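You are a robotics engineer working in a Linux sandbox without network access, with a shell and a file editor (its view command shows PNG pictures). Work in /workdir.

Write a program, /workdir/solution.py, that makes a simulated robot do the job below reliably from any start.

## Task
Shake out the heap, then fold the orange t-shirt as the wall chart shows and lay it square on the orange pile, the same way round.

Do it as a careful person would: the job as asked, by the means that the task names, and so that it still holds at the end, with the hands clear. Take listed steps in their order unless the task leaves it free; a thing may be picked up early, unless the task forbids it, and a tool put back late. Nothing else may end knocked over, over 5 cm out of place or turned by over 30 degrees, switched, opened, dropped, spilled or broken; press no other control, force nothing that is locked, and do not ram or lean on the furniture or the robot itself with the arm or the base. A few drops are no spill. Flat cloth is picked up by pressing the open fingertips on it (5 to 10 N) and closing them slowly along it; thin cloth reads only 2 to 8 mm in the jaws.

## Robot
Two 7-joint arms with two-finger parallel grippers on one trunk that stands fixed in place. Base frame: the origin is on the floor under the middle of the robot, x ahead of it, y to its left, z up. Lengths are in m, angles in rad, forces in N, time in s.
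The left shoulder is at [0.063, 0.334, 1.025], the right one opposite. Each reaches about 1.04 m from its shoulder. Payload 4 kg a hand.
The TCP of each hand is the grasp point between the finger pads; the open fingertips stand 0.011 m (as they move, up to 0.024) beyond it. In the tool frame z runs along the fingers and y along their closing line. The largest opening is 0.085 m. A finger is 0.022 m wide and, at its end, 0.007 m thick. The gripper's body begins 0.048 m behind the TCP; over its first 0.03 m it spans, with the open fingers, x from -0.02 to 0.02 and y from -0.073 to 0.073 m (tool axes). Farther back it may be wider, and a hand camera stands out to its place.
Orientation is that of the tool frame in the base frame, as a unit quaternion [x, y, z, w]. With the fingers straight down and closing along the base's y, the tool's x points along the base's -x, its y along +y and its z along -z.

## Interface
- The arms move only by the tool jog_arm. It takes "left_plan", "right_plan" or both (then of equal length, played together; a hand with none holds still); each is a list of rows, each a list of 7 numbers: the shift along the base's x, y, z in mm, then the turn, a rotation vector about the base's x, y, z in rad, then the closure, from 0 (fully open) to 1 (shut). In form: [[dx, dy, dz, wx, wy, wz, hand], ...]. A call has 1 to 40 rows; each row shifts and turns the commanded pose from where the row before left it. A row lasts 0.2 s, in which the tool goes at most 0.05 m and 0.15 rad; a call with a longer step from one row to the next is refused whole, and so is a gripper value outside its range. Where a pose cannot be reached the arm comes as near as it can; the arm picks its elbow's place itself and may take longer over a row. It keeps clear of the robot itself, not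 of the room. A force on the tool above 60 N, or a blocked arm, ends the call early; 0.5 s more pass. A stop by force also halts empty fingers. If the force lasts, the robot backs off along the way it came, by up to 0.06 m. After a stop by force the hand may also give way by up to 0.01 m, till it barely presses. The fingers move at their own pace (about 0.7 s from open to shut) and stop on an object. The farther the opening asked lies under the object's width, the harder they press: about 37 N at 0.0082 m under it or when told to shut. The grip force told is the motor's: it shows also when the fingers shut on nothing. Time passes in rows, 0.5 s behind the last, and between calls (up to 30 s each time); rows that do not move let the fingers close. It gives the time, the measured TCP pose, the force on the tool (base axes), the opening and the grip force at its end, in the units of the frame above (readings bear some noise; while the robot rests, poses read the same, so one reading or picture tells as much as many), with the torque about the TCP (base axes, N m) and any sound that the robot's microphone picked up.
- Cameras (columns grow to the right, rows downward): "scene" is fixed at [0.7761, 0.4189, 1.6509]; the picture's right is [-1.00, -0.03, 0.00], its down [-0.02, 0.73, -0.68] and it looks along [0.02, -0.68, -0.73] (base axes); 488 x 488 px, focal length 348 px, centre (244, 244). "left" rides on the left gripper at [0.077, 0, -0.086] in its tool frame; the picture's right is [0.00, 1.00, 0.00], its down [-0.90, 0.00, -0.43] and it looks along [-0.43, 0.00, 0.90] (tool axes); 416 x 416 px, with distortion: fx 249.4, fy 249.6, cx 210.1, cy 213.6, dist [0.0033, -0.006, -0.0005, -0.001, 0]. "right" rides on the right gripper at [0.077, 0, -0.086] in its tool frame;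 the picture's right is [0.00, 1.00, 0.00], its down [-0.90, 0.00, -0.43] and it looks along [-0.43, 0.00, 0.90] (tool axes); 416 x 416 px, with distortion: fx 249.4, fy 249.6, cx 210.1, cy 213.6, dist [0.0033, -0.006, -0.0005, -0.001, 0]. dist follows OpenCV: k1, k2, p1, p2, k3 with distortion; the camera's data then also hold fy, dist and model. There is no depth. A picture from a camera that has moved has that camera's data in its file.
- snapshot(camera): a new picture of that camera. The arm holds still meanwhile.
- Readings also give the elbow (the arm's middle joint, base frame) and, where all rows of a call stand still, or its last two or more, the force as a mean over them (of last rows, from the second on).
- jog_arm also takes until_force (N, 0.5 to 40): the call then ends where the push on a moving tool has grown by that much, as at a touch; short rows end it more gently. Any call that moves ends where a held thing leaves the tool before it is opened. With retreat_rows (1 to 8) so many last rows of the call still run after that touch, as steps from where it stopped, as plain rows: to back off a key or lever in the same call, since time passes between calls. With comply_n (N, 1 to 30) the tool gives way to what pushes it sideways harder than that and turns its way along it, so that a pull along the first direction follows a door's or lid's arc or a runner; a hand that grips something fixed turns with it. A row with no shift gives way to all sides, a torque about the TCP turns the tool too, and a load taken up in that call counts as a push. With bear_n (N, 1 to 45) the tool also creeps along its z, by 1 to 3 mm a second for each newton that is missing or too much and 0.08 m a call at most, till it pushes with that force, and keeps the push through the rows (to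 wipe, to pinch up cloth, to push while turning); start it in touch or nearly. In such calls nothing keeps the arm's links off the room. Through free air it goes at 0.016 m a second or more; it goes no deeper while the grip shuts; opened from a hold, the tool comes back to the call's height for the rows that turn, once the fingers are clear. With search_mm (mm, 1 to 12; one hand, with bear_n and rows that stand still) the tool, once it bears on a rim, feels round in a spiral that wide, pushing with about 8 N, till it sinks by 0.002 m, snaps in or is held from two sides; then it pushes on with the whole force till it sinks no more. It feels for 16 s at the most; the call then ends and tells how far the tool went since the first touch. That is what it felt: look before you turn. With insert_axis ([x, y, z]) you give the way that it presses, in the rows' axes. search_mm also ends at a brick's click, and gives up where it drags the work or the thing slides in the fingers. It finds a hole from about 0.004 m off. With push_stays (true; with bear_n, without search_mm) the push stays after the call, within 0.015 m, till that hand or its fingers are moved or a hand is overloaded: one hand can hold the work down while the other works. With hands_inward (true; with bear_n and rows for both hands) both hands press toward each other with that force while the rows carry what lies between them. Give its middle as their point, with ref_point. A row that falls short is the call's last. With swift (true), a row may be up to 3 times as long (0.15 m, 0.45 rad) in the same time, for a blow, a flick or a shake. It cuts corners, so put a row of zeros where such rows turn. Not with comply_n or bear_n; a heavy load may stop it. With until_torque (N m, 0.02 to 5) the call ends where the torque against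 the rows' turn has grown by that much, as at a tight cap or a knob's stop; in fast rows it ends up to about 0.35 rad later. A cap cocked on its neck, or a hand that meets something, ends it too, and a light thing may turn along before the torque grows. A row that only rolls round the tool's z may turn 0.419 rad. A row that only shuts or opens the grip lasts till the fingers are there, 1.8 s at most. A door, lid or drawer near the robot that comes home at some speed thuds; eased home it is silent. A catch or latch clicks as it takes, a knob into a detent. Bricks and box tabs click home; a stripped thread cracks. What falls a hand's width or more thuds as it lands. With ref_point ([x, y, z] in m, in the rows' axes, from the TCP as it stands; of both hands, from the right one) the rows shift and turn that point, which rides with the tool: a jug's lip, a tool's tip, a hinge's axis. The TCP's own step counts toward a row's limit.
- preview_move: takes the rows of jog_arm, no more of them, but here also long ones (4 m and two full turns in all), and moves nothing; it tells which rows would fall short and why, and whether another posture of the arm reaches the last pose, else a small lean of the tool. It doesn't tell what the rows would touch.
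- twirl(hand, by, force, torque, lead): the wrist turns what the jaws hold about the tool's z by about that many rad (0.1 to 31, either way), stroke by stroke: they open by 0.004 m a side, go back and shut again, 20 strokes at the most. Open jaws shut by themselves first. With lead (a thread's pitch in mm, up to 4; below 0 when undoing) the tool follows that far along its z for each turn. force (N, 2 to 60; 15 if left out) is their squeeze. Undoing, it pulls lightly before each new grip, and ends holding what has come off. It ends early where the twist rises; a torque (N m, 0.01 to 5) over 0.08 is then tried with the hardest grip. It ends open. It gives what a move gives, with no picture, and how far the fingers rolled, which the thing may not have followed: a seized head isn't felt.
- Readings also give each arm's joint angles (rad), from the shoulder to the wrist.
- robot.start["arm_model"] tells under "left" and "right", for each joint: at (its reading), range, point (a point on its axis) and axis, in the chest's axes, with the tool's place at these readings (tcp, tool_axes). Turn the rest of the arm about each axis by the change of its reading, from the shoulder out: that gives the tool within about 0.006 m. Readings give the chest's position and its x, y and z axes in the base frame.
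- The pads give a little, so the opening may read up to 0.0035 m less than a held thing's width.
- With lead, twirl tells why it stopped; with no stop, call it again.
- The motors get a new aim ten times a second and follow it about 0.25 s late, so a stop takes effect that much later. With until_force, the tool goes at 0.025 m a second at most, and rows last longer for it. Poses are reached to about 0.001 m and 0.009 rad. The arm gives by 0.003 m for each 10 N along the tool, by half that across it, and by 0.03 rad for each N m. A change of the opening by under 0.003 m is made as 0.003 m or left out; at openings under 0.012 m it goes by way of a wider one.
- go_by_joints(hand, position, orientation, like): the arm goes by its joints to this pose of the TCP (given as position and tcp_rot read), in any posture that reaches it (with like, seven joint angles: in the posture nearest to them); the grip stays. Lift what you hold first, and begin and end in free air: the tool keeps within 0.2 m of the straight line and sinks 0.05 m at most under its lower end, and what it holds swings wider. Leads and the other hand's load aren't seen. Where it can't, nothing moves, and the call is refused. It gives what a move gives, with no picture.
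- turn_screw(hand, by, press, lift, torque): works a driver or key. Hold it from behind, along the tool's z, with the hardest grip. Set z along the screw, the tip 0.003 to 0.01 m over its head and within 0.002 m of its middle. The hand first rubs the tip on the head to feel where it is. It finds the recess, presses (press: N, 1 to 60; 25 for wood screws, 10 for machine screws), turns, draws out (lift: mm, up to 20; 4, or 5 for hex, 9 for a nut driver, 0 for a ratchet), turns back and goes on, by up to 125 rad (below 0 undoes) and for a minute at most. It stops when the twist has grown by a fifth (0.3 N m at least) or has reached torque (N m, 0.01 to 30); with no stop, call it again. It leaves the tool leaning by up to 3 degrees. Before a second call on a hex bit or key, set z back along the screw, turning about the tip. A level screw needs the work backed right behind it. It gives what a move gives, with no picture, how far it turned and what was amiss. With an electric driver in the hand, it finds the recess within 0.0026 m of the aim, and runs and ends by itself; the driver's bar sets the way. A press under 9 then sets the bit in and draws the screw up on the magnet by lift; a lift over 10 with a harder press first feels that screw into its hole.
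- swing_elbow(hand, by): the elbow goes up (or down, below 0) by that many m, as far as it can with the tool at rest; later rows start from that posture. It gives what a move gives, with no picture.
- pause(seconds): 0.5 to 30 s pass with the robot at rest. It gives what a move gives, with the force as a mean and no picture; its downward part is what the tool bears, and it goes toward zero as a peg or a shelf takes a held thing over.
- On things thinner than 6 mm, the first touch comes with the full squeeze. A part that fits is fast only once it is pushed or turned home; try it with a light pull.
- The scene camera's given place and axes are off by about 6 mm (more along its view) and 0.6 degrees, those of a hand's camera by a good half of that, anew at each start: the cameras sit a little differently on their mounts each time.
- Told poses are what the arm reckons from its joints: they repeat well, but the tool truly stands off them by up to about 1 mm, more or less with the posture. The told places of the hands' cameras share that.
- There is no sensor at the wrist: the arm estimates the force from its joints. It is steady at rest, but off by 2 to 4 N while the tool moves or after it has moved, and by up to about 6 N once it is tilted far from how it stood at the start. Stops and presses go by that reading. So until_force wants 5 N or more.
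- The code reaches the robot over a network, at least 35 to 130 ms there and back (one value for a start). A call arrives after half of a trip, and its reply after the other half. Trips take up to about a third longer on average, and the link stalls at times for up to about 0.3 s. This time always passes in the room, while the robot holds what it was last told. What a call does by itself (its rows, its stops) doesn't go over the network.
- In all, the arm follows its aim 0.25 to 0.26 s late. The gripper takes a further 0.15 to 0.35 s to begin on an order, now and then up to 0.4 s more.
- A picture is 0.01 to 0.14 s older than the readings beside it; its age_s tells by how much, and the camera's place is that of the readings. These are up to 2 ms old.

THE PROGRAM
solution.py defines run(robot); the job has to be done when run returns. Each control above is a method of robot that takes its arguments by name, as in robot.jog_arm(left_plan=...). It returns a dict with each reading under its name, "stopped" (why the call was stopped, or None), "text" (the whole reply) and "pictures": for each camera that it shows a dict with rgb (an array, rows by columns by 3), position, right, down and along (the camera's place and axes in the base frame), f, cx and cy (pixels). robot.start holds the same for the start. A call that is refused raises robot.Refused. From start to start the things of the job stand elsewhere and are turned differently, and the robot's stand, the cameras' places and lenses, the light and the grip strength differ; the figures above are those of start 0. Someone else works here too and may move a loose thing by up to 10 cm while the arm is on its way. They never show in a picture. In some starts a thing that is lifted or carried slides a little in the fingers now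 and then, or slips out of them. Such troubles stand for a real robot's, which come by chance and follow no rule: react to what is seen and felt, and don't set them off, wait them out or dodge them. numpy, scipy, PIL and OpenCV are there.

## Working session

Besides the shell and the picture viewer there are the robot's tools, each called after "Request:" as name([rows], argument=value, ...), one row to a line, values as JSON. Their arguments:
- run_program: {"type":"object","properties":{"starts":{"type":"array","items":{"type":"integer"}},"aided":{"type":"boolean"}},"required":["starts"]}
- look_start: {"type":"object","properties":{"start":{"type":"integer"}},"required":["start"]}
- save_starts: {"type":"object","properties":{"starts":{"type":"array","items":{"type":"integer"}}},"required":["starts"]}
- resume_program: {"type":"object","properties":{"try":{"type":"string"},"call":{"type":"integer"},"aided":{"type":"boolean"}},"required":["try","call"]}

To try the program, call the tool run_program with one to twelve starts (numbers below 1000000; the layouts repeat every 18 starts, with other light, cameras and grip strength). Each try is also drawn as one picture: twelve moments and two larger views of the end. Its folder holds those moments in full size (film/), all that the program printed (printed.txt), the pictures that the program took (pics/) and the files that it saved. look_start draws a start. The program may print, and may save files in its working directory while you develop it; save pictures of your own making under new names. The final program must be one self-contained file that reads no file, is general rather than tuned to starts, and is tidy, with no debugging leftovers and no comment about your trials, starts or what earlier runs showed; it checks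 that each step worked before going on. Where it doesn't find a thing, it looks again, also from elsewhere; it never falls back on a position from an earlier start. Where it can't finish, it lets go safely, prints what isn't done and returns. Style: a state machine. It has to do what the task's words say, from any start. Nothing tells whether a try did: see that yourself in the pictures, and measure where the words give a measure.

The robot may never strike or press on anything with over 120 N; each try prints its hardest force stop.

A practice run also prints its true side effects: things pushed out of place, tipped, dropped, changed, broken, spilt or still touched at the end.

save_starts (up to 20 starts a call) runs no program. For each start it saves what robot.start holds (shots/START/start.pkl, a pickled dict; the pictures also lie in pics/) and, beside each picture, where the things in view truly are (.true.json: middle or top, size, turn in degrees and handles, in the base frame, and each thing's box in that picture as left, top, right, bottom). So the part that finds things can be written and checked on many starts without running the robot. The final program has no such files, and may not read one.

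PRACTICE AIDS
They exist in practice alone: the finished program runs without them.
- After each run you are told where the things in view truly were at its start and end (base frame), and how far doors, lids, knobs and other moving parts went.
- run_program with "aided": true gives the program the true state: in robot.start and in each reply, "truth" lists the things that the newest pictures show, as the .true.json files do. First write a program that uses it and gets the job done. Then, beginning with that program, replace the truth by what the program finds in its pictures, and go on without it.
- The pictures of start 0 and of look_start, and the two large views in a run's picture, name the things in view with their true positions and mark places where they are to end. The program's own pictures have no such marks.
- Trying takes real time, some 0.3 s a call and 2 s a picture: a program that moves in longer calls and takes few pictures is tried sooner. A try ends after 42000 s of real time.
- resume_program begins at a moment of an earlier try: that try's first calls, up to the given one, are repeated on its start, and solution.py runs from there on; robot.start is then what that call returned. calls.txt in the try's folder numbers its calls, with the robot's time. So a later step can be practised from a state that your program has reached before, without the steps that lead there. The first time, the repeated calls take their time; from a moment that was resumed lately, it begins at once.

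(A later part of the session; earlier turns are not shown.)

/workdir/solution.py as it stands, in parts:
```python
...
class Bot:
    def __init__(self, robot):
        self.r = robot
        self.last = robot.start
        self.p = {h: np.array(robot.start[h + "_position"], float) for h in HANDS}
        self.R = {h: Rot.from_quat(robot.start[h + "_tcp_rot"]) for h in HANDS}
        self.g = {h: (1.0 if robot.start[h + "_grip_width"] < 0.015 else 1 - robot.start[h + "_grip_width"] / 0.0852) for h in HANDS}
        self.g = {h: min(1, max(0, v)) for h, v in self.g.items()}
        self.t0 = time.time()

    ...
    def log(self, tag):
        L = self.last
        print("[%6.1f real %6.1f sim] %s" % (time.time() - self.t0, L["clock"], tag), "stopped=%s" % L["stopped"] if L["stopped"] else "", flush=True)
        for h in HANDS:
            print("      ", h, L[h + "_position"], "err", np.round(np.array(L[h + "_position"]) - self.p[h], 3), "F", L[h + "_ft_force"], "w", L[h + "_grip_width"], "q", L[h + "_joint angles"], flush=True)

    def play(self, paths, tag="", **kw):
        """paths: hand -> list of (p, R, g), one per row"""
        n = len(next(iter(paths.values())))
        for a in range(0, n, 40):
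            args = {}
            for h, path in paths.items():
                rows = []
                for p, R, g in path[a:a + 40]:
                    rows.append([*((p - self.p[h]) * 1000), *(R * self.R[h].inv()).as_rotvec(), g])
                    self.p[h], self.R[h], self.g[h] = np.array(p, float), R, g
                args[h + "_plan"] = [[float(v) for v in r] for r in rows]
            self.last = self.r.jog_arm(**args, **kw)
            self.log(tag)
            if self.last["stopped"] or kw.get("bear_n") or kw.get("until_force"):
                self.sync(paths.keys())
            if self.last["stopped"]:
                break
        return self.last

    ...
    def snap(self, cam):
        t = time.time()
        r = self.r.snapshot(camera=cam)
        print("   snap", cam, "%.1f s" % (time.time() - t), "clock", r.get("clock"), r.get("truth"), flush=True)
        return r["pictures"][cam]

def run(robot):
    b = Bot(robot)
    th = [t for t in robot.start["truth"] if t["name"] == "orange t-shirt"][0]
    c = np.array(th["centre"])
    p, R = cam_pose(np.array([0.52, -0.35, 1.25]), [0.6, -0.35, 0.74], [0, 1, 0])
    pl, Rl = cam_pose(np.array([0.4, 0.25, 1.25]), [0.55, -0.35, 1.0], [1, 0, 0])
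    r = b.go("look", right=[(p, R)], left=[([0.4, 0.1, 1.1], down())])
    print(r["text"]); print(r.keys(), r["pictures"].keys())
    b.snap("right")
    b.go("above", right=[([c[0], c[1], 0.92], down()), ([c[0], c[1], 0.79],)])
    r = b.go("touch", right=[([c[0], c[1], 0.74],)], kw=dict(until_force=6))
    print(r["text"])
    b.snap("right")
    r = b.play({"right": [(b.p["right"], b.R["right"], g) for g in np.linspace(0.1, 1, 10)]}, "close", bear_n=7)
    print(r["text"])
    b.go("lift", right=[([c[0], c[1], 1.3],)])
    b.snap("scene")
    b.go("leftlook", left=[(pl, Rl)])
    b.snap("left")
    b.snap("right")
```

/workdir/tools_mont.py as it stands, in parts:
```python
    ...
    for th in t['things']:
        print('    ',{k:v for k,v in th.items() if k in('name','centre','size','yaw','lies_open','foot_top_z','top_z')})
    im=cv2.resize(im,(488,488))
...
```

View /workdir/tmp/a.png

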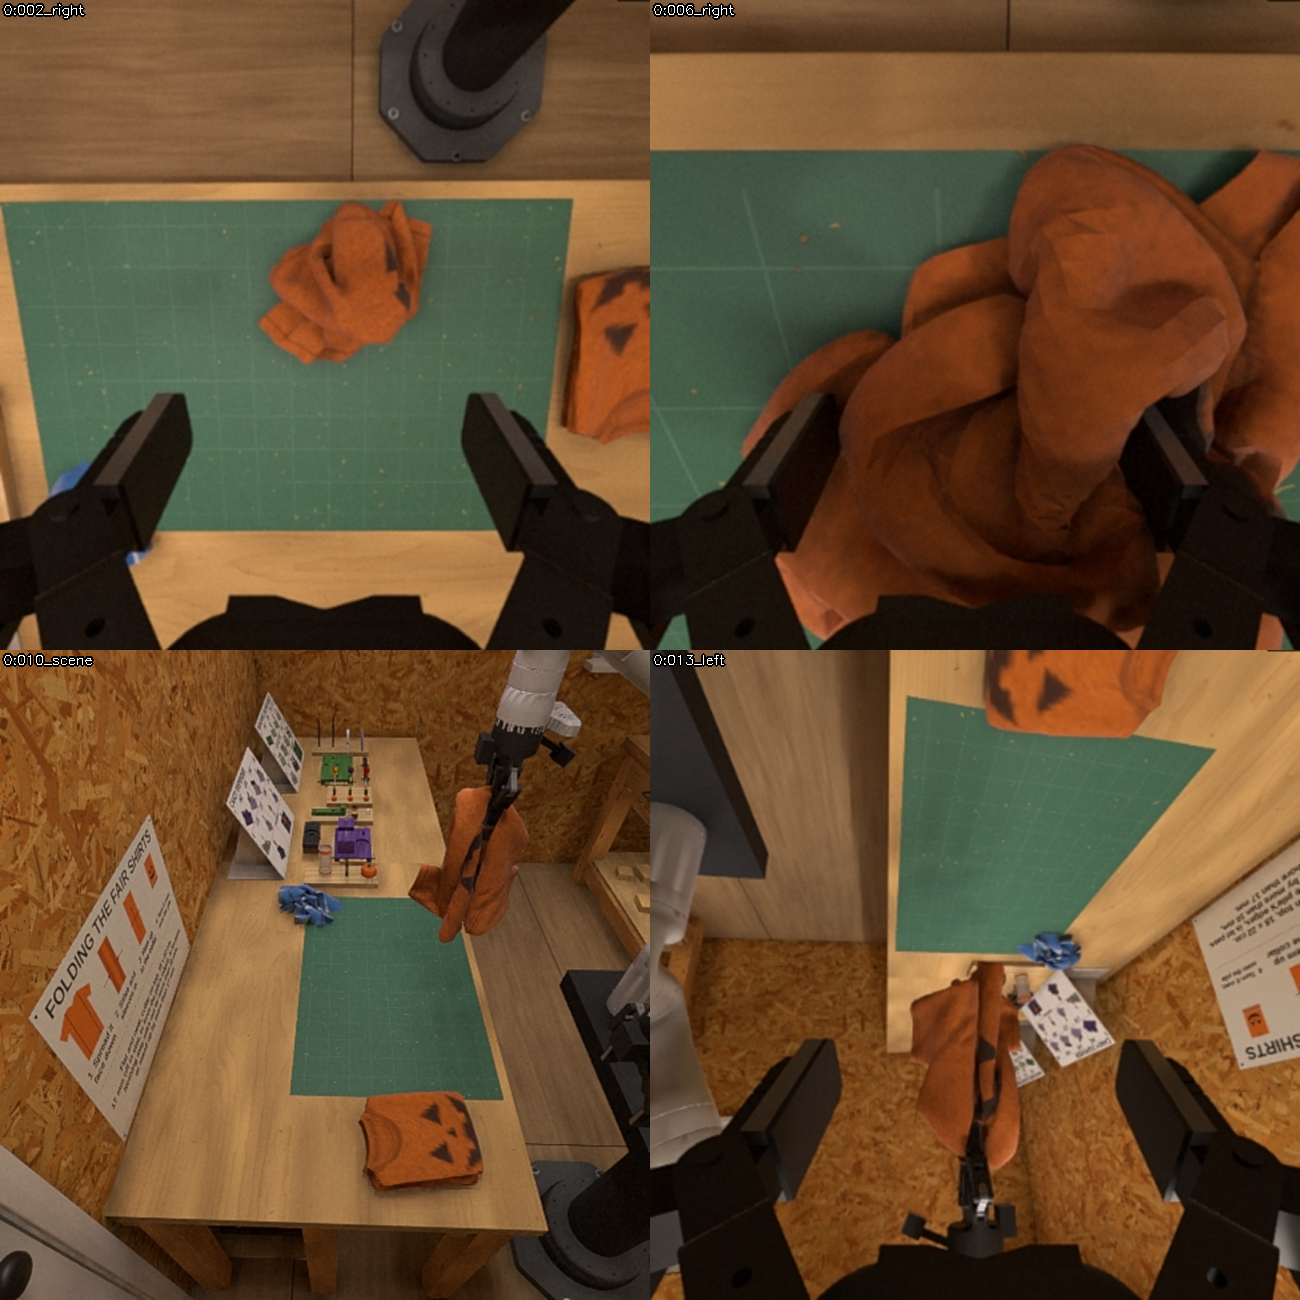

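```bash
cd /workdir; cat > dev/lib1.py <<'E'
import time, json
import numpy as np
import cv2
from scipy.spatial.transform import Rotation as Rot

HANDS = ("left", "right")
TABLE = 0.74
SHOULDER = {"left": np.array([0.063, 0.334, 1.025]), "right": np.array([0.063, -0.334, 1.025])}
UPPER, FORE, WRIST = 0.4208, 0.3143, 0.3095
FLIP = Rot.from_rotvec([np.pi, 0, 0])


def unit(v):
    v = np.asarray(v, float)
    return v / (np.linalg.norm(v) + 1e-12)


def heading(a):
    return np.array([np.cos(a), np.sin(a)])


def rot_of(q):
    """q = x, y, z, lean x, lean y, azimuth, closure"""
    return Rot.from_rotvec([q[4], -q[3], 0]) * Rot.from_rotvec([0, 0, q[5]]) * FLIP


def state_of(pos, quat, g, near_az):
    R = Rot.from_quat(quat)
    z = R.apply([0, 0, 1])
    lean = unit(z[:2]) * np.arctan2(np.linalg.norm(z[:2]), -z[2])
    x = (Rot.from_rotvec([lean[1], -lean[0], 0]).inv() * R).apply([1, 0, 0])
    az = near_az + (np.arctan2(x[1], x[0]) - near_az + np.pi) % (2 * np.pi) - np.pi
    return np.array([*pos, *lean, az, g], float)


def reachable(hand, p, lean, margin=0.705):
    t = np.linalg.norm(lean)
    z = np.array([*(unit(lean) * np.sin(t)), -np.cos(t)])
    w = np.asarray(p) - WRIST * z - SHOULDER[hand]
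    d = np.linalg.norm(w)
    if d > margin or d < 0.27:
        return False
    u = w / d
    up = unit(np.array([0, 0, 1.0]) - u * u[2])
    a = np.arccos((FORE ** 2 + d * d - UPPER ** 2) / (2 * FORE * d))
    fore = u * np.cos(a) - up * np.sin(a)
    return np.arccos(fore @ z) < 1.88


def radial(hand, p):
    d = np.asarray(p)[:2] - SHOULDER[hand][:2]
    return float(np.arctan2(d[1], d[0]))


def pose(hand, p, az=None, g=1.0, tilt=0.0, along=None):
    """least lean (at least tilt) toward `along` that reaches p"""
    az = radial(hand, p) if az is None else az
    along = az if along is None else along
    for t in np.arange(tilt, 1.7, 0.02):
        if reachable(hand, p, heading(along) * t):
            return np.array([*p, *(heading(along) * t), az, g], float)
    print("UNREACHABLE", hand, p, az)
    return np.array([*p, *(heading(along) * 0.9), az, g], float)


def tip_length(g):
    s = -0.087 + (1 - g) * 42.5 / 57.15
    return 0.011 + 0.05715 * (np.sqrt(1 - s * s) - 0.754)


def project(p, P):
    d = P - np.asarray(p["position"])
    z = d @ np.asarray(p["along"]); x = d @ np.asarray(p["right"]) / z; y = d @ np.asarray(p["down"]) / z
    if "dist" in p:
        k1, k2, p1, p2, k3 = p["dist"]; r2 = np.minimum(x * x + y * y, 3); k = 1 + k1 * r2 + k2 * r2 ** 2 + k3 * r2 ** 3
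        x, y = x * k + 2 * p1 * x * y + p2 * (r2 + 2 * x * x), y * k + p1 * (r2 + 2 * y * y) + 2 * p2 * x * y
    return np.stack([p["f"] * x + p["cx"], p.get("fy", p["f"]) * y + p["cy"]], -1)


X1, Y1, RES = 1.0, 0.2, 0.002
GX, GY = np.meshgrid(X1 - RES * np.arange(350), Y1 - RES * np.arange(550), indexing="ij")


def ortho(p, z=TABLE + 0.004):
    uv = project(p, np.stack([GX, GY, np.full_like(GX, z)], -1)).astype(np.float32) - 0.5
    return cv2.remap(p["rgb"], uv[..., 0], uv[..., 1], cv2.INTER_LINEAR)


class Bot:
    def __init__(self, robot):
        self.r = robot
        self.last = robot.start
        self.q = {}
        for h in HANDS:
            w = robot.start[h + "_grip_width"]
            j = robot.start[h + "_joint angles"]
            near = radial(h, robot.start[h + "_position"]) + (j[6] if h == "right" else -j[6])
            self.q[h] = state_of(robot.start[h + "_position"], robot.start[h + "_tcp_rot"], 1.0 if w < 0.015 else max(0, 1 - w / 0.0852), near)
        self.t0 = time.time()
        self.truth = robot.start.get("truth")
        self.n = 0

    def sync(self, hands=HANDS):
        for h in hands:
            self.q[h] = state_of(self.last[h + "_position"], self.last[h + "_tcp_rot"], self.q[h][6], self.q[h][5])

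    def log(self, tag, hands):
        L = self.last
        self.n += 1
        print("#%d [%6.1f real %6.1f sim] %s" % (self.n, time.time() - self.t0, L["clock"], tag), flush=True)
        for line in L["text"].split("\n"):
            if not line.startswith(("clock", "left_", "right_", "chest")) and "joints allow" not in line:
                print("      !", line[:250])
        for h in hands:
            print("      ", h[0], L[h + "_position"], "err", np.round(np.array(L[h + "_position"]) - self.q[h][:3], 3), "F", L[h + "_ft_force"], "w", L[h + "_grip_width"], "q", np.round(L[h + "_joint angles"], 1), flush=True)

    def play(self, paths, tag="", **kw):
        n = len(next(iter(paths.values())))
        for a in range(0, n, 40):
            args = {}
            for h, path in paths.items():
                rows = []
                for q in path[a:a + 40]:
                    rows.append([*((q[:3] - self.q[h][:3]) * 1000), *(rot_of(q) * rot_of(self.q[h]).inv()).as_rotvec(), min(1, max(0, q[6]))])
                    self.q[h] = np.array(q, float)
                args[h + "_plan"] = [[float(v) for v in r] for r in rows]
            self.last = self.r.jog_arm(**args, **kw)
            self.log(tag, paths.keys())
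            if self.last["stopped"] or kw.get("bear_n") or kw.get("until_force") or "out of reach" in self.last["text"]:
                self.sync(paths.keys())
            if self.last["stopped"]:
                break
        return self.last

    def path(self, step=0.048, turn=0.14, **goals):
        cur = {h: self.q[h] for h in goals}
        out = {h: [] for h in goals}
        for k in range(max(len(w) for w in goals.values())):
            nxt = {h: np.asarray(ws[min(k, len(ws) - 1)], float) for h, ws in goals.items()}
            n = 1
            for h in goals:
                d = nxt[h] - cur[h]
                ang = sum((rot_of(cur[h] + d * (i + 1) / 8) * rot_of(cur[h] + d * i / 8).inv()).magnitude() for i in range(8))
                n = max(n, int(np.ceil(np.linalg.norm(d[:3]) / step - 1e-6)), int(np.ceil(ang * 1.03 / turn - 1e-6)))
            for h in goals:
                out[h] += [cur[h] + (nxt[h] - cur[h]) * i / n for i in range(1, n + 1)]
            cur = nxt
        return out

    def go(self, tag="", step=0.048, turn=0.14, kw={}, **goals):
        return self.play(self.path(step, turn, **goals), tag, **kw)

    def snap(self, cam):
        r = self.r.snapshot(camera=cam)
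        self.n += 1
        self.truth = r.get("truth") or self.truth
        s = self.shirt()
        print("#%d   snap" % self.n, cam, {k: s[k] for k in ("own_corners", "neck", "lies_open", "top_z")} if s else None, flush=True)
        return r["pictures"][cam]

    def shirt(self):
        return next((t for t in self.truth or [] if t["name"] == "orange t-shirt"), None)

    def moved(self, h, d=(0, 0, 0), g=None):
        q = self.q[h].copy()
        q[:3] += d
        if g is not None:
            q[6] = g
        return q

    def pinch(self, targets, g=0.4, z=TABLE, force=7, high=0.08, rows=5):
        """targets: hand -> (xy, az)"""
        goals = {}
        for h, (xy, az) in targets.items():
            q = pose(h, [*xy, z + 0.022], az, g)
            zt = rot_of(q).apply([0, 0, 1])
            t = np.linalg.norm(q[3:5])
            q[:3] = np.array([*xy, z + 0.007 + 0.011 * np.sin(t)]) - zt * tip_length(g)
            up = q.copy(); up[2] += high
            goals[h] = [up, q]
        self.go("to pinch", **goals)
        self.play({h: [self.moved(h, g=v) for v in [g, g] + list(np.linspace(g, 1, rows + 1)[1:])] for h in targets}, "pinch", bear_n=force)


def shirt_mask(im, pile=None):
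    f = cv2.GaussianBlur(im.astype(np.float32), (0, 0), 0.8) + 1
    m = (f[..., 1] / f[..., 0] < 0.58) & (f[..., 0] > 45) & (GX > 0.405) & (GY > -0.82)
    if pile is not None:
        c, a = np.array(pile["centre"]), np.radians(pile["yaw"])
        u = (GX - c[0]) * np.cos(a) + (GY - c[1]) * np.sin(a); v = -(GX - c[0]) * np.sin(a) + (GY - c[1]) * np.cos(a)
        m &= ~((abs(u) < 0.13) & (abs(v) < 0.15)) & (GY < -0.1)
    m = cv2.morphologyEx(m.astype(np.uint8), cv2.MORPH_OPEN, np.ones((3, 3), np.uint8))
    m = cv2.morphologyEx(m, cv2.MORPH_CLOSE, np.ones((7, 7), np.uint8))
    n, lab, st, _ = cv2.connectedComponentsWithStats(m)
    return lab == 1 + np.argmax(st[1:, 4])


def save(name, im, pts=(), mask=None):
    im = im.copy()
    if mask is not None:
        cs, _ = cv2.findContours(mask.astype(np.uint8), cv2.RETR_EXTERNAL, cv2.CHAIN_APPROX_NONE)
        cv2.drawContours(im, cs, -1, (255, 255, 255), 1)
    for i, p in enumerate(pts):
        c = (int((Y1 - p[1]) / RES), int((X1 - p[0]) / RES))
        cv2.circle(im, c, 3, (0, 255, 255), -1); cv2.putText(im, str(i), (c[0] + 4, c[1]), 0, 0.4, (0, 255, 255), 1)
    cv2.imwrite(name + ".png", im[..., ::-1])


def look_pose(hand, xy, height=0.55, g=0.0, az=None):
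    """camera straight down, the clear part of its picture round xy"""
    az = 0.0 if az is None else az
    q = np.array([0, 0, 0, *(heading(az) * 0.445), az, g])
    cam = np.array([*(np.asarray(xy) - heading(az) * height * 0.33), TABLE + height])
    q[:3] = cam - rot_of(q).apply([0.077, 0, -0.086])
    return q
E
cat > dev/e2.py <<'E'

def extreme(mask, direction, inset=0.02):
    P = np.stack([GX[mask], GY[mask]], -1)
    tip = P[np.argmax(P @ direction)]
    near = P[np.linalg.norm(P - tip, axis=1) < 0.05]
    return tip + unit(near.mean(0) - tip) * inset


def shake(b, hands, amp=0.06, n=3):
    b.play({h: [b.moved(h, (0, 0, dz)) for dz in [-amp, 0] * n] for h in hands}, "shake", swift=True)


def run(robot):
    b = Bot(robot)
    pile = [t for t in robot.start["truth"] if t["name"].startswith("folded")][0]
    LOOK = look_pose("right", (0.64, -0.42))
    park = pose("left", [0.5, 0.0, 1.0], -0.9, 0.4, 0.45)
    def look(name, hand="right"):
        im = ortho(b.snap(hand)); m = shirt_mask(im, pile); s = b.shirt()
        save(name, im, s["own_corners"] + [s["neck"]])
        return m
    b.go("look", right=[LOOK], left=[park])
    m = look("o0")
    P = np.stack([GX[m], GY[m]], -1); c = P.mean(0)
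    far = P[np.argmax(np.linalg.norm(P - c, axis=1) - (P[:, 0] < 0.45))]
    b.pinch({"right": (extreme(m, unit(far - c)), 0.0)}, high=0.12)
    b.go("lift", right=[b.moved("right", (0, 0, 0.1)), pose("right", [0.58, -0.62, 1.27], 0.0, tilt=0.6)])
    shake(b, ["right"])
    b.snap("scene")
    b.go("lay", right=[pose("right", [0.58, -0.22, 0.79], 0.0)])
    b.go("release", right=[b.moved("right", g=0.4), b.moved("right", g=0.4), b.moved("right", (0, 0, 0.08), g=0.4), LOOK])
    m = look("o1")
    b.pinch({"right": (extreme(m, np.array([0, -1.0])), 0.0)})
    b.go("lift", right=[pose("right", [0.56, -0.2, 1.33], 0.0, tilt=0.6)])
    shake(b, ["right"])
    b.snap("scene")
    b.go("lay", right=[pose("right", [0.56, -0.74, 0.79], 0.0)])
    b.go("look", left=[look_pose("left", (0.58, -0.27), 0.4, 0.0, -0.9)])
    m = look("o2", "left")
    b.snap("scene")
E
cat dev/lib1.py dev/e2.py > solution.py; python3 -c "
exec(open('dev/lib1.py').read())
for h,q in [('right',look_pose('right',(0.64,-0.42))),('left',look_pose('left',(0.58,-0.27),0.4,0,-0.9))]:
    print(q,reachable(h,q[:3],q[3:5]))
print(pose('right',[0.58,-0.62,1.27],0.0,tilt=0.6),pose('right',[0.56,-0.2,1.33],0.0,tilt=0.6))
import pickle
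class R: start=pickle.load(open('shots/0/start.pkl','rb'))
b=Bot(R);print(b.q)
print(rot_of(b.q['left']).as_quat(), rot_of(look_pose('right',(0.64,-0.42))).apply([-0.43,0,0.9]))
"
```

```text
[ 0.42601836 -0.42        1.17923023  0.445       0.          0.
  0.        ] True
[ 0.47775657 -0.1411571   1.02923023  0.27661644 -0.34858047 -0.9
  0.        ] True
[ 0.58 -0.62  1.27  0.6   0.    0.    1.  ] [ 0.56 -0.2   1.33  0.6   0.    0.    1.  ]
{'left': array([ 3.75400000e-01, -2.42000000e-02,  1.02030000e+00,  2.00598061e-03,
        1.99398072e-03, -3.14759264e+00,  0.00000000e+00]), 'right': array([ 0.3308    , -0.4862    ,  1.0737    ,  0.        ,  0.        ,
       -3.13959265,  0.        ])}
[-2.9999835e-03 -9.9999450e-01 -9.9999450e-04 -9.9999450e-04] [-7.10493850e-04 -1.10218212e-16 -9.97446487e-01]
```

Request:
run_program(starts=[0,1,4,5,2,3], aided=true)

```text
start 0: the program ran to its end; ended at 52 s after 19 calls; force stops 0; side effects: fair tee is still touched; picture: runs/003_start0/film.png
truly, at the start (base frame, m): orange t-shirt middle [0.524, -0.341, 0.772], its own corners (two of the hem, then the upper outer ends) [[0.445, -0.345, 0.741], [0.517, -0.336, 0.741], [0.573, -0.439, 0.741], [0.469, -0.264, 0.741]], the middle of its top edge [0.608, -0.363, 0.745], 21% lying open; folded orange t-shirt middle [0.617, 0.025, 0.771], turned -84.0 degrees; folded orange t-shirt middle [0.629, 0.033, 0.75], turned -87.0 degrees
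truly, at the end (base frame, m): orange t-shirt middle [0.566, -0.506, 0.758], its own corners (two of the hem, then the upper outer ends) [[0.528, -0.573, 0.742], [0.559, -0.743, 0.763], [0.584, -0.445, 0.757], [0.559, -0.282, 0.744]], the middle of its top edge [0.614, -0.489, 0.749], 42% lying open; pumpkin lid middle [0.686, -0.865, 0.777], turned -90.0 degrees; plywood bat middle [0.758, -0.865, 0.776], turned -90.0 degrees; hopper parts board middle [0.776, -0.865, 0.75], turned -90.0 degrees; hopper tube middle [0.828, -0.865, 0.81], turned -90.0 degrees; towel middle [0.889, -0.714, 0.761], its own corners [[0.884, -0.67, 0.741], [0.812, -0.628, 0.775], [0.766, -0.707, 0.741], [0.956, -0.819, 0.741]], 27% lying open; folded orange t-shirt middle [0.617, 0.025, 0.771], turned -84.0 degrees; folded orange t-shirt middle [0.629, 0.033, 0.75], turned -87.0 degrees; dispenser base middle [0.736, -1.065, 0.789], turned -90.0 degrees
] w 0.006 q [-0.7  0.4  0.1  0.8 -0.4  1.5  0.7]
#6 [ 242.9 real   18.1 sim] shake
       r [0.5786, -0.6182, 1.2674] err [-0.001  0.002 -0.003] F [-1.1, 0.7, -1.0] w 0.006 q [-0.7  0.4  0.1  0.8 -0.4  1.5  0.7]
#7   snap scene {'own_corners': [[0.575, -0.593, 0.983], [0.642, -0.666, 0.84], [0.593, -0.594, 0.873], [0.598, -0.617, 1.246]], 'neck': [0.687, -0.591, 1.088], 'lies_open': 0.12, 'top_z': 1.272}
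#8 [ 330.4 real   22.4 sim] lay
       r [0.5792, -0.2188, 0.7871] err [-0.001  0.001 -0.003] F [-0.1, 1.0, 0.9] w 0.006 q [ 0.2  0.8  0.   1.5 -0.   0.8 -0.2]
#9 [ 357.5 real   26.9 sim] release
       r [0.4256, -0.4173, 1.1758] err [-0.     0.003 -0.003] F [-0.8, 1.0, 0.8] w 0.0852 q [-0.1 -0.2  0.2  1.7 -0.1  1.2  0.3]
#10   snap right {'own_corners': [[0.529, -0.404, 0.741], [0.643, -0.601, 0.742], [0.588, -0.497, 0.743], [0.582, -0.197, 0.741]], 'neck': [0.661, -0.314, 0.742], 'lies_open': 0.38, 'top_z': 0.796}
#11 [ 369.9 real   30.6 sim] to pinch
       r [0.6446, -0.5802, 0.7662] err [-0.001  0.001 -0.002] F [1.2, 0.6, 1.3] w 0.0512 q [-0.3  1.1  0.3  1.  -0.3  1.1  0.6]
#12 [ 467.6 real   38.9 sim] pinch
       r [0.6459, -0.5783, 0.7666] err [ 0.     0.003 -0.002] F [0.2, 1.4, 7.1] w 0.004 q [-0.3  1.1  0.3  1.  -0.3  1.1  0.6]
#13 [ 516.9 real   43.5 sim] lift
       r [0.559, -0.2019, 1.3261] err [-0.001 -0.002 -0.004] F [-0.8, 1.2, -1.5] w 0.004 q [ 0.5  0.2  0.2  0.9  0.2  1.5 -0.3]
#14 [ 537.8 real   45.6 sim] shake
       r [0.5585, -0.202, 1.3266] err [-0.002 -0.002 -0.003] F [-1.3, 1.4, -1.1] w 0.004 q [ 0.5  0.2  0.2  0.9  0.2  1.5 -0.3]
#15   snap scene {'own_corners': [[0.555, -0.263, 1.042], [0.573, -0.204, 1.306], [0.603, -0.24, 0.995], [0.575, -0.134, 0.834]], 'neck': [0.646, -0.278, 0.901], 'lies_open': 0.14, 'top_z': 1.324}
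#16 [ 590.4 real   50.2 sim] lay
       r [0.5591, -0.7413, 0.7874] err [-0.001 -0.001 -0.003] F [0.0, -0.8, 1.4] w 0.004 q [-0.5  1.1  0.4  1.  -0.4  1.2  0.9]
#17 [ 607.5 real   51.5 sim] look
       l [0.4779, -0.1415, 1.0306] err [ 0.    -0.     0.001] F [-0.5, 1.4, 0.4] w 0.0852 q [ 0.9  0.5  0.1  1.4 -0.1  0.8  0.1]
#18   snap left {'own_corners': [[0.528, -0.573, 0.742], [0.559, -0.743, 0.763], [0.584, -0.445, 0.757], [0.559, -0.282, 0.744]], 'neck': [0.614, -0.489, 0.749], 'lies_open': 0.42, 'top_z': 0.796}
#19   snap scene {'own_corners': [[0.528, -0.573, 0.742], [0.559, -0.743, 0.763], [0.584, -0.445, 0.757], [0.559, -0.282, 0.744]], 'neck': [0.614, -0.489, 0.749], 'lies_open': 0.42, 'top_z': 0.796}

start 1: the program ran to its end; ended at 51 s after 19 calls; force stops 0; side effects: fair tee is still touched; picture: runs/003_start1/film.png
truly, at the start (base frame, m): orange t-shirt middle [0.521, -0.337, 0.775], its own corners (two of the hem, then the upper outer ends) [[0.528, -0.293, 0.741], [0.548, -0.343, 0.742], [0.531, -0.453, 0.741], [0.463, -0.297, 0.741]], the middle of its top edge [0.52, -0.367, 0.796], 18% lying open; pumpkin lid middle [0.686, -0.865, 0.777], turned -90.0 degrees; folded orange t-shirt middle [0.701, 0.025, 0.771], turned -87.0 degrees
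truly, at the end (base frame, m): orange t-shirt middle [0.55, -0.507, 0.757], its own corners (two of the hem, then the upper outer ends) [[0.57, -0.744, 0.771], [0.558, -0.562, 0.741], [0.51, -0.363, 0.744], [0.621, -0.448, 0.773]], the middle of its top edge [0.598, -0.363, 0.744], 38% lying open; plywood bat middle [0.758, -0.865, 0.776], turned -90.0 degrees; hopper parts board middle [0.776, -0.865, 0.75], turned -90.0 degrees; hopper tube middle [0.828, -0.865, 0.81], turned -90.0 degrees; towel middle [0.889, -0.714, 0.761], its own corners [[0.884, -0.67, 0.741], [0.812, -0.628, 0.775], [0.766, -0.707, 0.741], [0.956, -0.819, 0.741]], 27% lying open; dispenser base middle [0.736, -1.065, 0.789], turned -90.0 degrees; folded orange t-shirt middle [0.701, 0.025, 0.771], turned -87.0 degrees; folded orange t-shirt middle [0.712, 0.031, 0.75], turned -89.0 degrees
8 q [-0.6  0.4  0.1  0.9 -0.4  1.5  0.7]
#6 [ 323.9 real   21.8 sim] shake
       r [0.5788, -0.6204, 1.2666] err [-0.001 -0.    -0.003] F [0.5, -0.3, -1.7] w 0.0048 q [-0.6  0.4  0.1  0.9 -0.4  1.5  0.7]
#7   snap scene {'own_corners': [[0.593, -0.677, 0.823], [0.545, -0.578, 0.986], [0.596, -0.623, 1.246], [0.637, -0.575, 0.854]], 'neck': [0.565, -0.574, 1.094], 'lies_open': 0.09, 'top_z': 1.273}
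#8 [ 384.1 real   25.4 sim] lay
       r [0.5786, -0.2206, 0.7861] err [-0.001 -0.001 -0.004] F [-1.6, -2.2, 0.0] w 0.0048 q [ 0.3  0.8  0.1  1.5 -0.1  0.8 -0.1]
#9 [ 430.2 real   30.2 sim] release
       r [0.4256, -0.4193, 1.1757] err [-0.     0.001 -0.004] F [-0.4, -0.1, -0.9] w 0.0852 q [-0.  -0.2  0.3  1.7 -0.1  1.2  0.3]
#10   snap right {'own_corners': [[0.582, -0.618, 0.751], [0.552, -0.415, 0.742], [0.577, -0.232, 0.769], [0.626, -0.504, 0.741]], 'neck': [0.568, -0.279, 0.742], 'lies_open': 0.31, 'top_z': 0.795}
#11 [ 439.2 real   33.4 sim] to pinch
       r [0.5751, -0.5921, 0.7642] err [-0.    -0.    -0.004] F [-1.5, 0.4, 1.0] w 0.0516 q [-0.3  0.9  0.3  1.3 -0.3  0.9  0.7]
#12 [ 501.1 real   37.6 sim] pinch
       r [0.5762, -0.5904, 0.7668] err [ 0.001  0.002 -0.001] F [-0.8, 1.7, 6.1] w 0.0043 q [-0.3  0.9  0.3  1.3 -0.3  0.9  0.7]
#13 [ 549.0 real   41.4 sim] lift
       r [0.558, -0.2007, 1.3252] err [-0.002 -0.001 -0.005] F [0.3, -0.6, -0.6] w 0.0043 q [ 0.5  0.2  0.2  1.   0.2  1.5 -0.3]
#14 [ 581.6 real   44.4 sim] shake
       r [0.5579, -0.2015, 1.3249] err [-0.002 -0.002 -0.005] F [-0.5, -1.8, -1.4] w 0.0043 q [ 0.6  0.2  0.3  1.   0.1  1.5 -0.3]
#15   snap scene {'own_corners': [[0.576, -0.203, 1.319], [0.547, -0.252, 1.055], [0.542, -0.196, 0.843], [0.624, -0.196, 0.999]], 'neck': [0.611, -0.188, 0.901], 'lies_open': 0.1, 'top_z': 1.331}
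#16 [ 635.8 real   49.1 sim] lay
       r [0.5583, -0.742, 0.7867] err [-0.002 -0.002 -0.003] F [-0.6, 0.8, -2.7] w 0.0043 q [-0.5  1.1  0.4  1.  -0.4  1.2  0.9]
#17 [ 651.8 real   50.5 sim] look
       l [0.4772, -0.1407, 1.028] err [-0.001  0.    -0.001] F [0.6, 0.7, 1.9] w 0.0852 q [ 1.2  0.5  0.5  1.4 -0.4  0.9  0.4]
#18   snap left {'own_corners': [[0.57, -0.744, 0.771], [0.558, -0.562, 0.741], [0.51, -0.363, 0.744], [0.621, -0.448, 0.773]], 'neck': [0.598, -0.363, 0.744], 'lies_open': 0.38, 'top_z': 0.797}
#19   snap scene {'own_corners': [[0.57, -0.744, 0.771], [0.558, -0.562, 0.741], [0.51, -0.363, 0.744], [0.621, -0.448, 0.773]], 'neck': [0.598, -0.363, 0.744], 'lies_open': 0.38, 'top_z': 0.797}

start 4: the program ran to its end; ended at 52 s after 19 calls; force stops 0; side effects: fair tee is still touched; picture: runs/003_start4/film.png
truly, at the start (base frame, m): orange t-shirt middle [0.518, -0.359, 0.772], its own corners (two of the hem, then the upper outer ends) [[0.597, -0.354, 0.741], [0.525, -0.363, 0.741], [0.469, -0.261, 0.741], [0.573, -0.436, 0.741]], the middle of its top edge [0.434, -0.337, 0.745], 20% lying open; folded orange t-shirt middle [0.695, -0.03, 0.771], turned -64.0 degrees; folded orange t-shirt middle [0.702, -0.025, 0.75], turned -66.0 degrees
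truly, at the end (base frame, m): orange t-shirt middle [0.563, -0.507, 0.756], its own corners (two of the hem, then the upper outer ends) [[0.643, -0.363, 0.742], [0.596, -0.49, 0.742], [0.541, -0.742, 0.762], [0.538, -0.336, 0.741]], the middle of its top edge [0.506, -0.549, 0.749], 38% lying open; hopper parts board middle [0.777, -0.865, 0.75], turned -90.0 degrees; towel middle [0.889, -0.713, 0.761], its own corners [[0.885, -0.67, 0.741], [0.812, -0.628, 0.775], [0.767, -0.707, 0.741], [0.956, -0.819, 0.741]], 27% lying open; folded orange t-shirt middle [0.695, -0.03, 0.771], turned -64.0 degrees; folded orange t-shirt middle [0.702, -0.025, 0.75], turned -66.0 degrees
, -1.2] w 0.0063 q [-0.7  0.4  0.1  0.8 -0.4  1.5  0.7]
#6 [ 348.4 real   22.5 sim] shake
       r [0.5784, -0.6215, 1.2664] err [-0.002 -0.002 -0.004] F [-1.1, 1.2, -1.5] w 0.0063 q [-0.7  0.4  0.1  0.8 -0.4  1.5  0.7]
#7   snap scene {'own_corners': [[0.534, -0.64, 1.01], [0.654, -0.609, 0.835], [0.589, -0.638, 0.843], [0.589, -0.623, 1.241]], 'neck': [0.524, -0.608, 1.044], 'lies_open': 0.12, 'top_z': 1.27}
#8 [ 418.7 real   26.1 sim] lay
       r [0.5792, -0.2203, 0.7863] err [-0.001 -0.    -0.004] F [-0.4, 1.1, -0.1] w 0.0063 q [ 0.2  0.8  0.   1.5 -0.   0.8 -0.2]
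#9 [ 451.4 real   30.8 sim] release
       r [0.4253, -0.4193, 1.176] err [-0.001  0.001 -0.003] F [-3.0, 1.1, -0.5] w 0.0847 q [-0.1 -0.2  0.2  1.7 -0.1  1.2  0.3]
#10   snap right {'own_corners': [[0.533, -0.446, 0.761], [0.625, -0.539, 0.742], [0.576, -0.565, 0.742], [0.574, -0.232, 0.772]], 'neck': [0.535, -0.359, 0.751], 'lies_open': 0.32, 'top_z': 0.801}
#11 [ 458.3 real   33.8 sim] to pinch
       r [0.5906, -0.5463, 0.7652] err [-0.    -0.    -0.003] F [0.6, 0.7, 4.7] w 0.0511 q [-0.3  0.9  0.3  1.4 -0.3  0.9  0.6]
#12 [ 548.0 real   39.4 sim] pinch
       r [0.5914, -0.5457, 0.7686] err [0. 0. 0.] F [0.8, 3.3, 6.5] w 0.0046 q [-0.3  0.9  0.2  1.4 -0.3  0.9  0.6]
#13 [ 598.8 real   43.0 sim] lift
       r [0.5597, -0.1995, 1.3257] err [-0.     0.001 -0.004] F [0.6, 1.2, -2.6] w 0.0046 q [ 0.5  0.2  0.1  0.9  0.2  1.5 -0.3]
#14 [ 625.3 real   45.3 sim] shake
       r [0.5582, -0.2003, 1.3263] err [-0.002 -0.    -0.004] F [-1.9, 0.9, -4.0] w 0.0046 q [ 0.5  0.2  0.1  0.9  0.2  1.5 -0.3]
#15   snap scene {'own_corners': [[0.648, -0.235, 0.842], [0.587, -0.264, 0.994], [0.558, -0.202, 1.296], [0.552, -0.154, 0.864]], 'neck': [0.551, -0.257, 1.092], 'lies_open': 0.11, 'top_z': 1.327}
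#16 [ 678.8 real   50.1 sim] lay
       r [0.5585, -0.7402, 0.7866] err [-0.002 -0.    -0.003] F [2.0, 0.6, 0.4] w 0.0046 q [-0.5  1.1  0.3  1.  -0.3  1.1  0.9]
#17 [ 690.6 real   51.6 sim] look
       l [0.4779, -0.1413, 1.0298] err [ 0.    -0.     0.001] F [-1.8, -1.2, 0.5] w 0.0847 q [ 1.3  0.6  0.8  1.4 -0.6  0.9  0.5]
#18   snap left {'own_corners': [[0.643, -0.363, 0.742], [0.596, -0.49, 0.742], [0.541, -0.742, 0.762], [0.538, -0.336, 0.741]], 'neck': [0.506, -0.549, 0.749], 'lies_open': 0.38, 'top_z': 0.789}
#19   snap scene {'own_corners': [[0.643, -0.363, 0.742], [0.596, -0.49, 0.742], [0.541, -0.742, 0.762], [0.538, -0.336, 0.741]], 'neck': [0.506, -0.549, 0.749], 'lies_open': 0.38, 'top_z': 0.789}

start 5: the program ran to its end; ended at 44 s after 19 calls; force stops 0; side effects: fair tee is still touched; picture: runs/003_start5/film.png
truly, at the start (base frame, m): orange t-shirt middle [0.521, -0.363, 0.775], its own corners (two of the hem, then the upper outer ends) [[0.514, -0.407, 0.741], [0.494, -0.357, 0.742], [0.512, -0.247, 0.741], [0.579, -0.402, 0.741]], the middle of its top edge [0.522, -0.333, 0.797], 18% lying open; folded orange t-shirt middle [0.659, -0.035, 0.771], turned -66.0 degrees; folded orange t-shirt middle [0.667, -0.028, 0.75], turned -69.0 degrees
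truly, at the end (base frame, m): orange t-shirt middle [0.575, -0.551, 0.758], its own corners (two of the hem, then the upper outer ends) [[0.57, -0.736, 0.761], [0.563, -0.751, 0.754], [0.594, -0.468, 0.741], [0.589, -0.392, 0.759]], the middle of its top edge [0.568, -0.391, 0.742], 34% lying open; pumpkin lid middle [0.687, -0.865, 0.777], turned -90.0 degrees; hopper parts board middle [0.777, -0.865, 0.75], turned -90.0 degrees; hopper tube middle [0.829, -0.865, 0.81], turned -90.0 degrees; towel middle [0.889, -0.713, 0.761], its own corners [[0.885, -0.67, 0.741], [0.812, -0.628, 0.775], [0.767, -0.707, 0.741], [0.956, -0.819, 0.741]], 27% lying open; folded orange t-shirt middle [0.659, -0.035, 0.771], turned -66.0 degrees; folded orange t-shirt middle [0.667, -0.028, 0.75], turned -69.0 degrees; dispenser base middle [0.737, -1.065, 0.789], turned -90.0 degrees
 w 0.0077 q [-0.3  0.4  0.9  0.9 -0.8  1.6  0.9]
#6 [ 268.5 real   17.5 sim] shake
       r [0.5788, -0.6203, 1.2662] err [-0.001 -0.    -0.004] F [-0.3, -1.9, 0.9] w 0.0077 q [-0.3  0.4  0.8  0.9 -0.8  1.6  0.9]
#7   snap scene {'own_corners': [[0.573, -0.678, 0.976], [0.536, -0.591, 0.85], [0.565, -0.562, 0.902], [0.59, -0.647, 1.226]], 'neck': [0.637, -0.61, 1.117], 'lies_open': 0.12, 'top_z': 1.268}
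#8 [ 350.2 real   21.0 sim] lay
       r [0.579, -0.2203, 0.786] err [-0.001 -0.    -0.004] F [1.5, -2.2, 2.4] w 0.0077 q [ 0.6  0.9  0.7  1.5 -0.7  1.   0.3]
#9 [ 399.9 real   25.1 sim] release
       r [0.4245, -0.4199, 1.1743] err [-0.002  0.    -0.005] F [-0.1, -1.5, 0.1] w 0.0851 q [ 0.8 -0.3  0.8  1.7  0.2  1.2 -0. ]
#10   snap right {'own_corners': [[0.515, -0.462, 0.78], [0.508, -0.493, 0.742], [0.551, -0.42, 0.741], [0.573, -0.257, 0.765]], 'neck': [0.582, -0.308, 0.762], 'lies_open': 0.25, 'top_z': 0.806}
#11 [ 411.0 real   28.3 sim] to pinch
       r [0.5116, -0.488, 0.7662] err [-0.001  0.    -0.002] F [-0.9, 0.6, 8.2] w 0.0515 q [ 0.2  0.9  0.9  1.8 -0.9  0.9  1.1]
#12 [ 469.7 real   31.9 sim] pinch
       r [0.5117, -0.4875, 0.7695] err [-0.001  0.001  0.001] F [0.1, 1.1, 7.8] w 0.0048 q [ 0.2  0.9  0.9  1.8 -0.9  0.9  1.1]
#13 [ 526.5 real   36.1 sim] lift
       r [0.5584, -0.2011, 1.3284] err [-0.002 -0.001 -0.002] F [-0.1, -1.3, 1.2] w 0.0048 q [ 1.2  0.3  1.5  0.9 -0.4  1.5  0. ]
#14 [ 555.1 real   38.3 sim] shake
       r [0.5588, -0.2012, 1.3285] err [-0.001 -0.001 -0.002] F [0.8, -2.6, 0.3] w 0.0048 q [ 1.2  0.3  1.4  0.9 -0.4  1.5  0. ]
#15   snap scene {'own_corners': [[0.584, -0.196, 1.312], [0.576, -0.211, 1.305], [0.611, -0.211, 1.019], [0.605, -0.153, 0.973]], 'neck': [0.606, -0.196, 0.916], 'lies_open': 0.1, 'top_z': 1.335}
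#16 [ 605.4 real   42.2 sim] lay
       r [0.558, -0.742, 0.7871] err [-0.002 -0.002 -0.003] F [0.2, -0.3, -0.4] w 0.0048 q [-0.4  1.2  0.9  1.  -0.8  1.3  1.1]
#17 [ 623.9 real   43.6 sim] look
       l [0.4769, -0.1421, 1.0301] err [-0.001 -0.001  0.001] F [-0.3, 1.7, -1.6] w 0.0851 q [ 1.2  0.5  0.6  1.4 -0.4  0.9  0.4]
#18   snap left {'own_corners': [[0.57, -0.736, 0.761], [0.563, -0.751, 0.754], [0.594, -0.468, 0.741], [0.589, -0.392, 0.759]], 'neck': [0.568, -0.391, 0.742], 'lies_open': 0.34, 'top_z': 0.809}
#19   snap scene {'own_corners': [[0.57, -0.736, 0.761], [0.563, -0.751, 0.754], [0.594, -0.468, 0.741], [0.588, -0.392, 0.759]], 'neck': [0.568, -0.391, 0.742], 'lies_open': 0.34, 'top_z': 0.809}

start 2: the program ran to its end; ended at 50 s after 19 calls; force stops 0; side effects: fair tee is still touched; picture: runs/003_start2/film.png
truly, at the start (base frame, m): orange t-shirt middle [0.524, -0.341, 0.772], its own corners (two of the hem, then the upper outer ends) [[0.445, -0.345, 0.741], [0.517, -0.336, 0.741], [0.573, -0.439, 0.741], [0.469, -0.264, 0.741]], the middle of its top edge [0.608, -0.363, 0.745], 21% lying open; folded orange t-shirt middle [0.581, -0.001, 0.771], turned -86.0 degrees; folded orange t-shirt middle [0.593, 0.005, 0.75], turned -89.0 degrees
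truly, at the end (base frame, m): orange t-shirt middle [0.576, -0.507, 0.757], its own corners (two of the hem, then the upper outer ends) [[0.468, -0.493, 0.745], [0.559, -0.747, 0.757], [0.675, -0.455, 0.745], [0.516, -0.406, 0.741]], the middle of its top edge [0.621, -0.363, 0.742], 45% lying open; plywood bat middle [0.758, -0.865, 0.776], turned -90.0 degrees; hopper parts board middle [0.776, -0.865, 0.75], turned -90.0 degrees; hopper tube middle [0.828, -0.865, 0.81], turned -90.0 degrees; folded orange t-shirt middle [0.581, -0.001, 0.771], turned -86.0 degrees; towel middle [0.889, -0.714, 0.761], its own corners [[0.884, -0.67, 0.741], [0.812, -0.628, 0.775], [0.766, -0.707, 0.741], [0.956, -0.819, 0.741]], 27% lying open; folded orange t-shirt middle [0.593, 0.005, 0.75], turned -89.0 degrees
 0.0076 q [-0.5  0.4  0.4  0.9 -0.6  1.5  0.8]
#6 [ 323.8 real   21.7 sim] shake
       r [0.5791, -0.619, 1.2671] err [-0.001  0.001 -0.003] F [1.0, 1.1, -1.1] w 0.0076 q [-0.5  0.4  0.4  0.9 -0.6  1.5  0.8]
#7   snap scene {'own_corners': [[0.575, -0.589, 0.983], [0.607, -0.663, 0.833], [0.602, -0.582, 0.863], [0.6, -0.616, 1.247]], 'neck': [0.677, -0.647, 1.069], 'lies_open': 0.11, 'top_z': 1.272}
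#8 [ 384.4 real   25.2 sim] lay
       r [0.5799, -0.2181, 0.7864] err [-0.     0.002 -0.004] F [-0.8, -1.5, 0.3] w 0.0076 q [ 0.4  0.8  0.3  1.5 -0.3  0.8  0. ]
#9 [ 409.5 real   29.7 sim] release
       r [0.4264, -0.4177, 1.1764] err [ 0.     0.002 -0.003] F [0.1, -0.1, -0.4] w 0.0851 q [ 0.3 -0.2  0.5  1.7 -0.   1.2  0.2]
#10   snap right {'own_corners': [[0.544, -0.407, 0.751], [0.6, -0.617, 0.743], [0.595, -0.492, 0.749], [0.586, -0.196, 0.741]], 'neck': [0.698, -0.385, 0.752], 'lies_open': 0.41, 'top_z': 0.791}
#11 [ 424.8 real   33.3 sim] to pinch
       r [0.604, -0.5881, 0.7658] err [-0.     0.002 -0.002] F [-0.2, -0.6, -1.0] w 0.0515 q [-0.2  1.   0.6  1.2 -0.6  1.   0.8]
#12 [ 469.6 real   36.9 sim] pinch
       r [0.6056, -0.5878, 0.7659] err [ 0.001  0.002 -0.002] F [-0.3, 0.8, 7.9] w 0.004 q [-0.2  1.   0.5  1.2 -0.6  1.   0.8]
#13 [ 512.4 real   40.5 sim] lift
       r [0.5583, -0.1993, 1.3263] err [-0.002  0.001 -0.004] F [0.5, 0.8, -1.4] w 0.004 q [ 0.8  0.2  0.6  0.9  0.   1.5 -0.2]
#14 [ 545.8 real   43.5 sim] shake
       r [0.5585, -0.1997, 1.3253] err [-0.002  0.    -0.005] F [0.8, 0.9, -1.6] w 0.004 q [ 0.8  0.2  0.6  1.   0.   1.5 -0.2]
#15   snap scene {'own_corners': [[0.531, -0.167, 1.038], [0.574, -0.206, 1.301], [0.649, -0.198, 1.005], [0.518, -0.221, 0.853]], 'neck': [0.649, -0.175, 0.912], 'lies_open': 0.13, 'top_z': 1.329}
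#16 [ 601.1 real   48.1 sim] lay
       r [0.5596, -0.7402, 0.7867] err [-0.    -0.    -0.003] F [-0.7, -0.5, 0.5] w 0.004 q [-0.4  1.1  0.6  1.  -0.6  1.2  1. ]
#17 [ 621.8 real   49.8 sim] look
       l [0.4766, -0.1414, 1.03] err [-0.001 -0.     0.001] F [1.3, 0.1, -0.2] w 0.0851 q [ 0.9  0.5  0.1  1.4 -0.1  0.8  0.1]
#18   snap left {'own_corners': [[0.468, -0.493, 0.745], [0.559, -0.747, 0.757], [0.675, -0.455, 0.745], [0.516, -0.406, 0.741]], 'neck': [0.621, -0.363, 0.742], 'lies_open': 0.45, 'top_z': 0.793}
#19   snap scene {'own_corners': [[0.468, -0.493, 0.745], [0.559, -0.747, 0.757], [0.675, -0.455, 0.745], [0.516, -0.406, 0.741]], 'neck': [0.621, -0.363, 0.742], 'lies_open': 0.45, 'top_z': 0.793}

start 3: the program ran to its end; ended at 52 s after 19 calls; force stops 0; side effects: fair tee is still touched; picture: runs/003_start3/film.png
truly, at the start (base frame, m): orange t-shirt middle [0.521, -0.337, 0.775], its own corners (two of the hem, then the upper outer ends) [[0.528, -0.293, 0.741], [0.548, -0.343, 0.742], [0.531, -0.452, 0.741], [0.463, -0.297, 0.741]], the middle of its top edge [0.521, -0.366, 0.796], 18% lying open; folded orange t-shirt middle [0.607, -0.037, 0.771], turned -89.0 degrees; folded orange t-shirt middle [0.617, -0.033, 0.75], turned -92.0 degrees
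truly, at the end (base frame, m): orange t-shirt middle [0.573, -0.51, 0.754], its own corners (two of the hem, then the upper outer ends) [[0.561, -0.743, 0.763], [0.467, -0.57, 0.741], [0.574, -0.285, 0.748], [0.665, -0.479, 0.745]], the middle of its top edge [0.51, -0.38, 0.752], 44% lying open; hopper parts board middle [0.777, -0.865, 0.75], turned -90.0 degrees; hopper tube middle [0.829, -0.865, 0.81], turned -90.0 degrees; folded orange t-shirt middle [0.607, -0.037, 0.771], turned -89.0 degrees; folded orange t-shirt middle [0.617, -0.033, 0.75], turned -92.0 degrees; towel middle [0.889, -0.713, 0.761], its own corners [[0.885, -0.67, 0.741], [0.812, -0.628, 0.775], [0.767, -0.707, 0.741], [0.956, -0.819, 0.741]], 27% lying open
044 q [-0.4  0.4  0.6  0.8 -0.7  1.5  0.8]
#6 [ 288.1 real   22.6 sim] shake
       r [0.579, -0.6207, 1.2647] err [-0.001 -0.001 -0.005] F [-0.2, -0.3, -3.1] w 0.0044 q [-0.4  0.4  0.6  0.9 -0.7  1.5  0.8]
#7   snap scene {'own_corners': [[0.653, -0.654, 0.781], [0.536, -0.618, 0.945], [0.593, -0.623, 1.241], [0.597, -0.578, 0.824]], 'neck': [0.535, -0.603, 1.065], 'lies_open': 0.1, 'top_z': 1.262}
#8 [ 354.3 real   26.9 sim] lay
       r [0.5785, -0.2209, 0.7864] err [-0.001 -0.001 -0.004] F [0.6, -2.6, -0.8] w 0.0044 q [ 0.5  0.8  0.4  1.5 -0.4  0.9  0.1]
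#9 [ 396.1 real   32.0 sim] release
       r [0.4253, -0.42, 1.1745] err [-0.001  0.    -0.005] F [-0.4, 0.0, -1.5] w 0.0851 q [ 0.5 -0.2  0.6  1.7  0.1  1.2  0.2]
#10   snap right {'own_corners': [[0.66, -0.643, 0.742], [0.532, -0.474, 0.742], [0.574, -0.229, 0.769], [0.596, -0.523, 0.752]], 'neck': [0.522, -0.332, 0.742], 'lies_open': 0.33, 'top_z': 0.791}
#11 [ 405.2 real   35.2 sim] to pinch
       r [0.6572, -0.6268, 0.7642] err [ 0.    -0.    -0.004] F [0.7, -1.2, 2.7] w 0.0517 q [-0.2  1.2  0.7  0.9 -0.7  1.3  0.8]
#12 [ 466.0 real   39.1 sim] pinch
       r [0.6587, -0.6255, 0.7676] err [ 0.002  0.001 -0.001] F [-0.7, 0.3, 7.0] w 0.0035 q [-0.2  1.2  0.7  0.9 -0.7  1.3  0.8]
#13 [ 523.4 real   43.5 sim] lift
       r [0.5565, -0.2017, 1.3245] err [-0.004 -0.002 -0.006] F [-2.1, 1.3, -2.2] w 0.0035 q [ 1.   0.2  0.9  1.  -0.1  1.5 -0.2]
#14 [ 551.2 real   45.8 sim] shake
       r [0.5569, -0.2015, 1.3247] err [-0.003 -0.002 -0.005] F [-1.9, 0.6, -3.0] w 0.0035 q [ 1.   0.2  0.9  1.  -0.1  1.5 -0.2]
#15   snap scene {'own_corners': [[0.572, -0.202, 1.308], [0.533, -0.262, 1.058], [0.588, -0.147, 0.846], [0.649, -0.179, 0.999]], 'neck': [0.523, -0.193, 0.912], 'lies_open': 0.11, 'top_z': 1.326}
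#16 [ 608.7 real   50.6 sim] lay
       r [0.5564, -0.7415, 0.7852] err [-0.004 -0.002 -0.005] F [-1.2, -2.1, 1.3] w 0.0035 q [-0.4  1.1  0.8  1.  -0.7  1.2  1.1]
#17 [ 628.0 real   52.0 sim] look
       l [0.4769, -0.141, 1.0294] err [-0.001  0.     0.   ] F [-1.6, -1.8, -0.4] w 0.0851 q [ 0.9  0.5  0.1  1.4 -0.1  0.8  0.1]
#18   snap left {'own_corners': [[0.561, -0.743, 0.763], [0.467, -0.57, 0.741], [0.574, -0.285, 0.748], [0.665, -0.479, 0.745]], 'neck': [0.51, -0.38, 0.752], 'lies_open': 0.44, 'top_z': 0.783}
#19   snap scene {'own_corners': [[0.561, -0.743, 0.763], [0.467, -0.57, 0.741], [0.574, -0.285, 0.748], [0.665, -0.479, 0.745]], 'neck': [0.51, -0.38, 0.752], 'lies_open': 0.44, 'top_z': 0.783}
```

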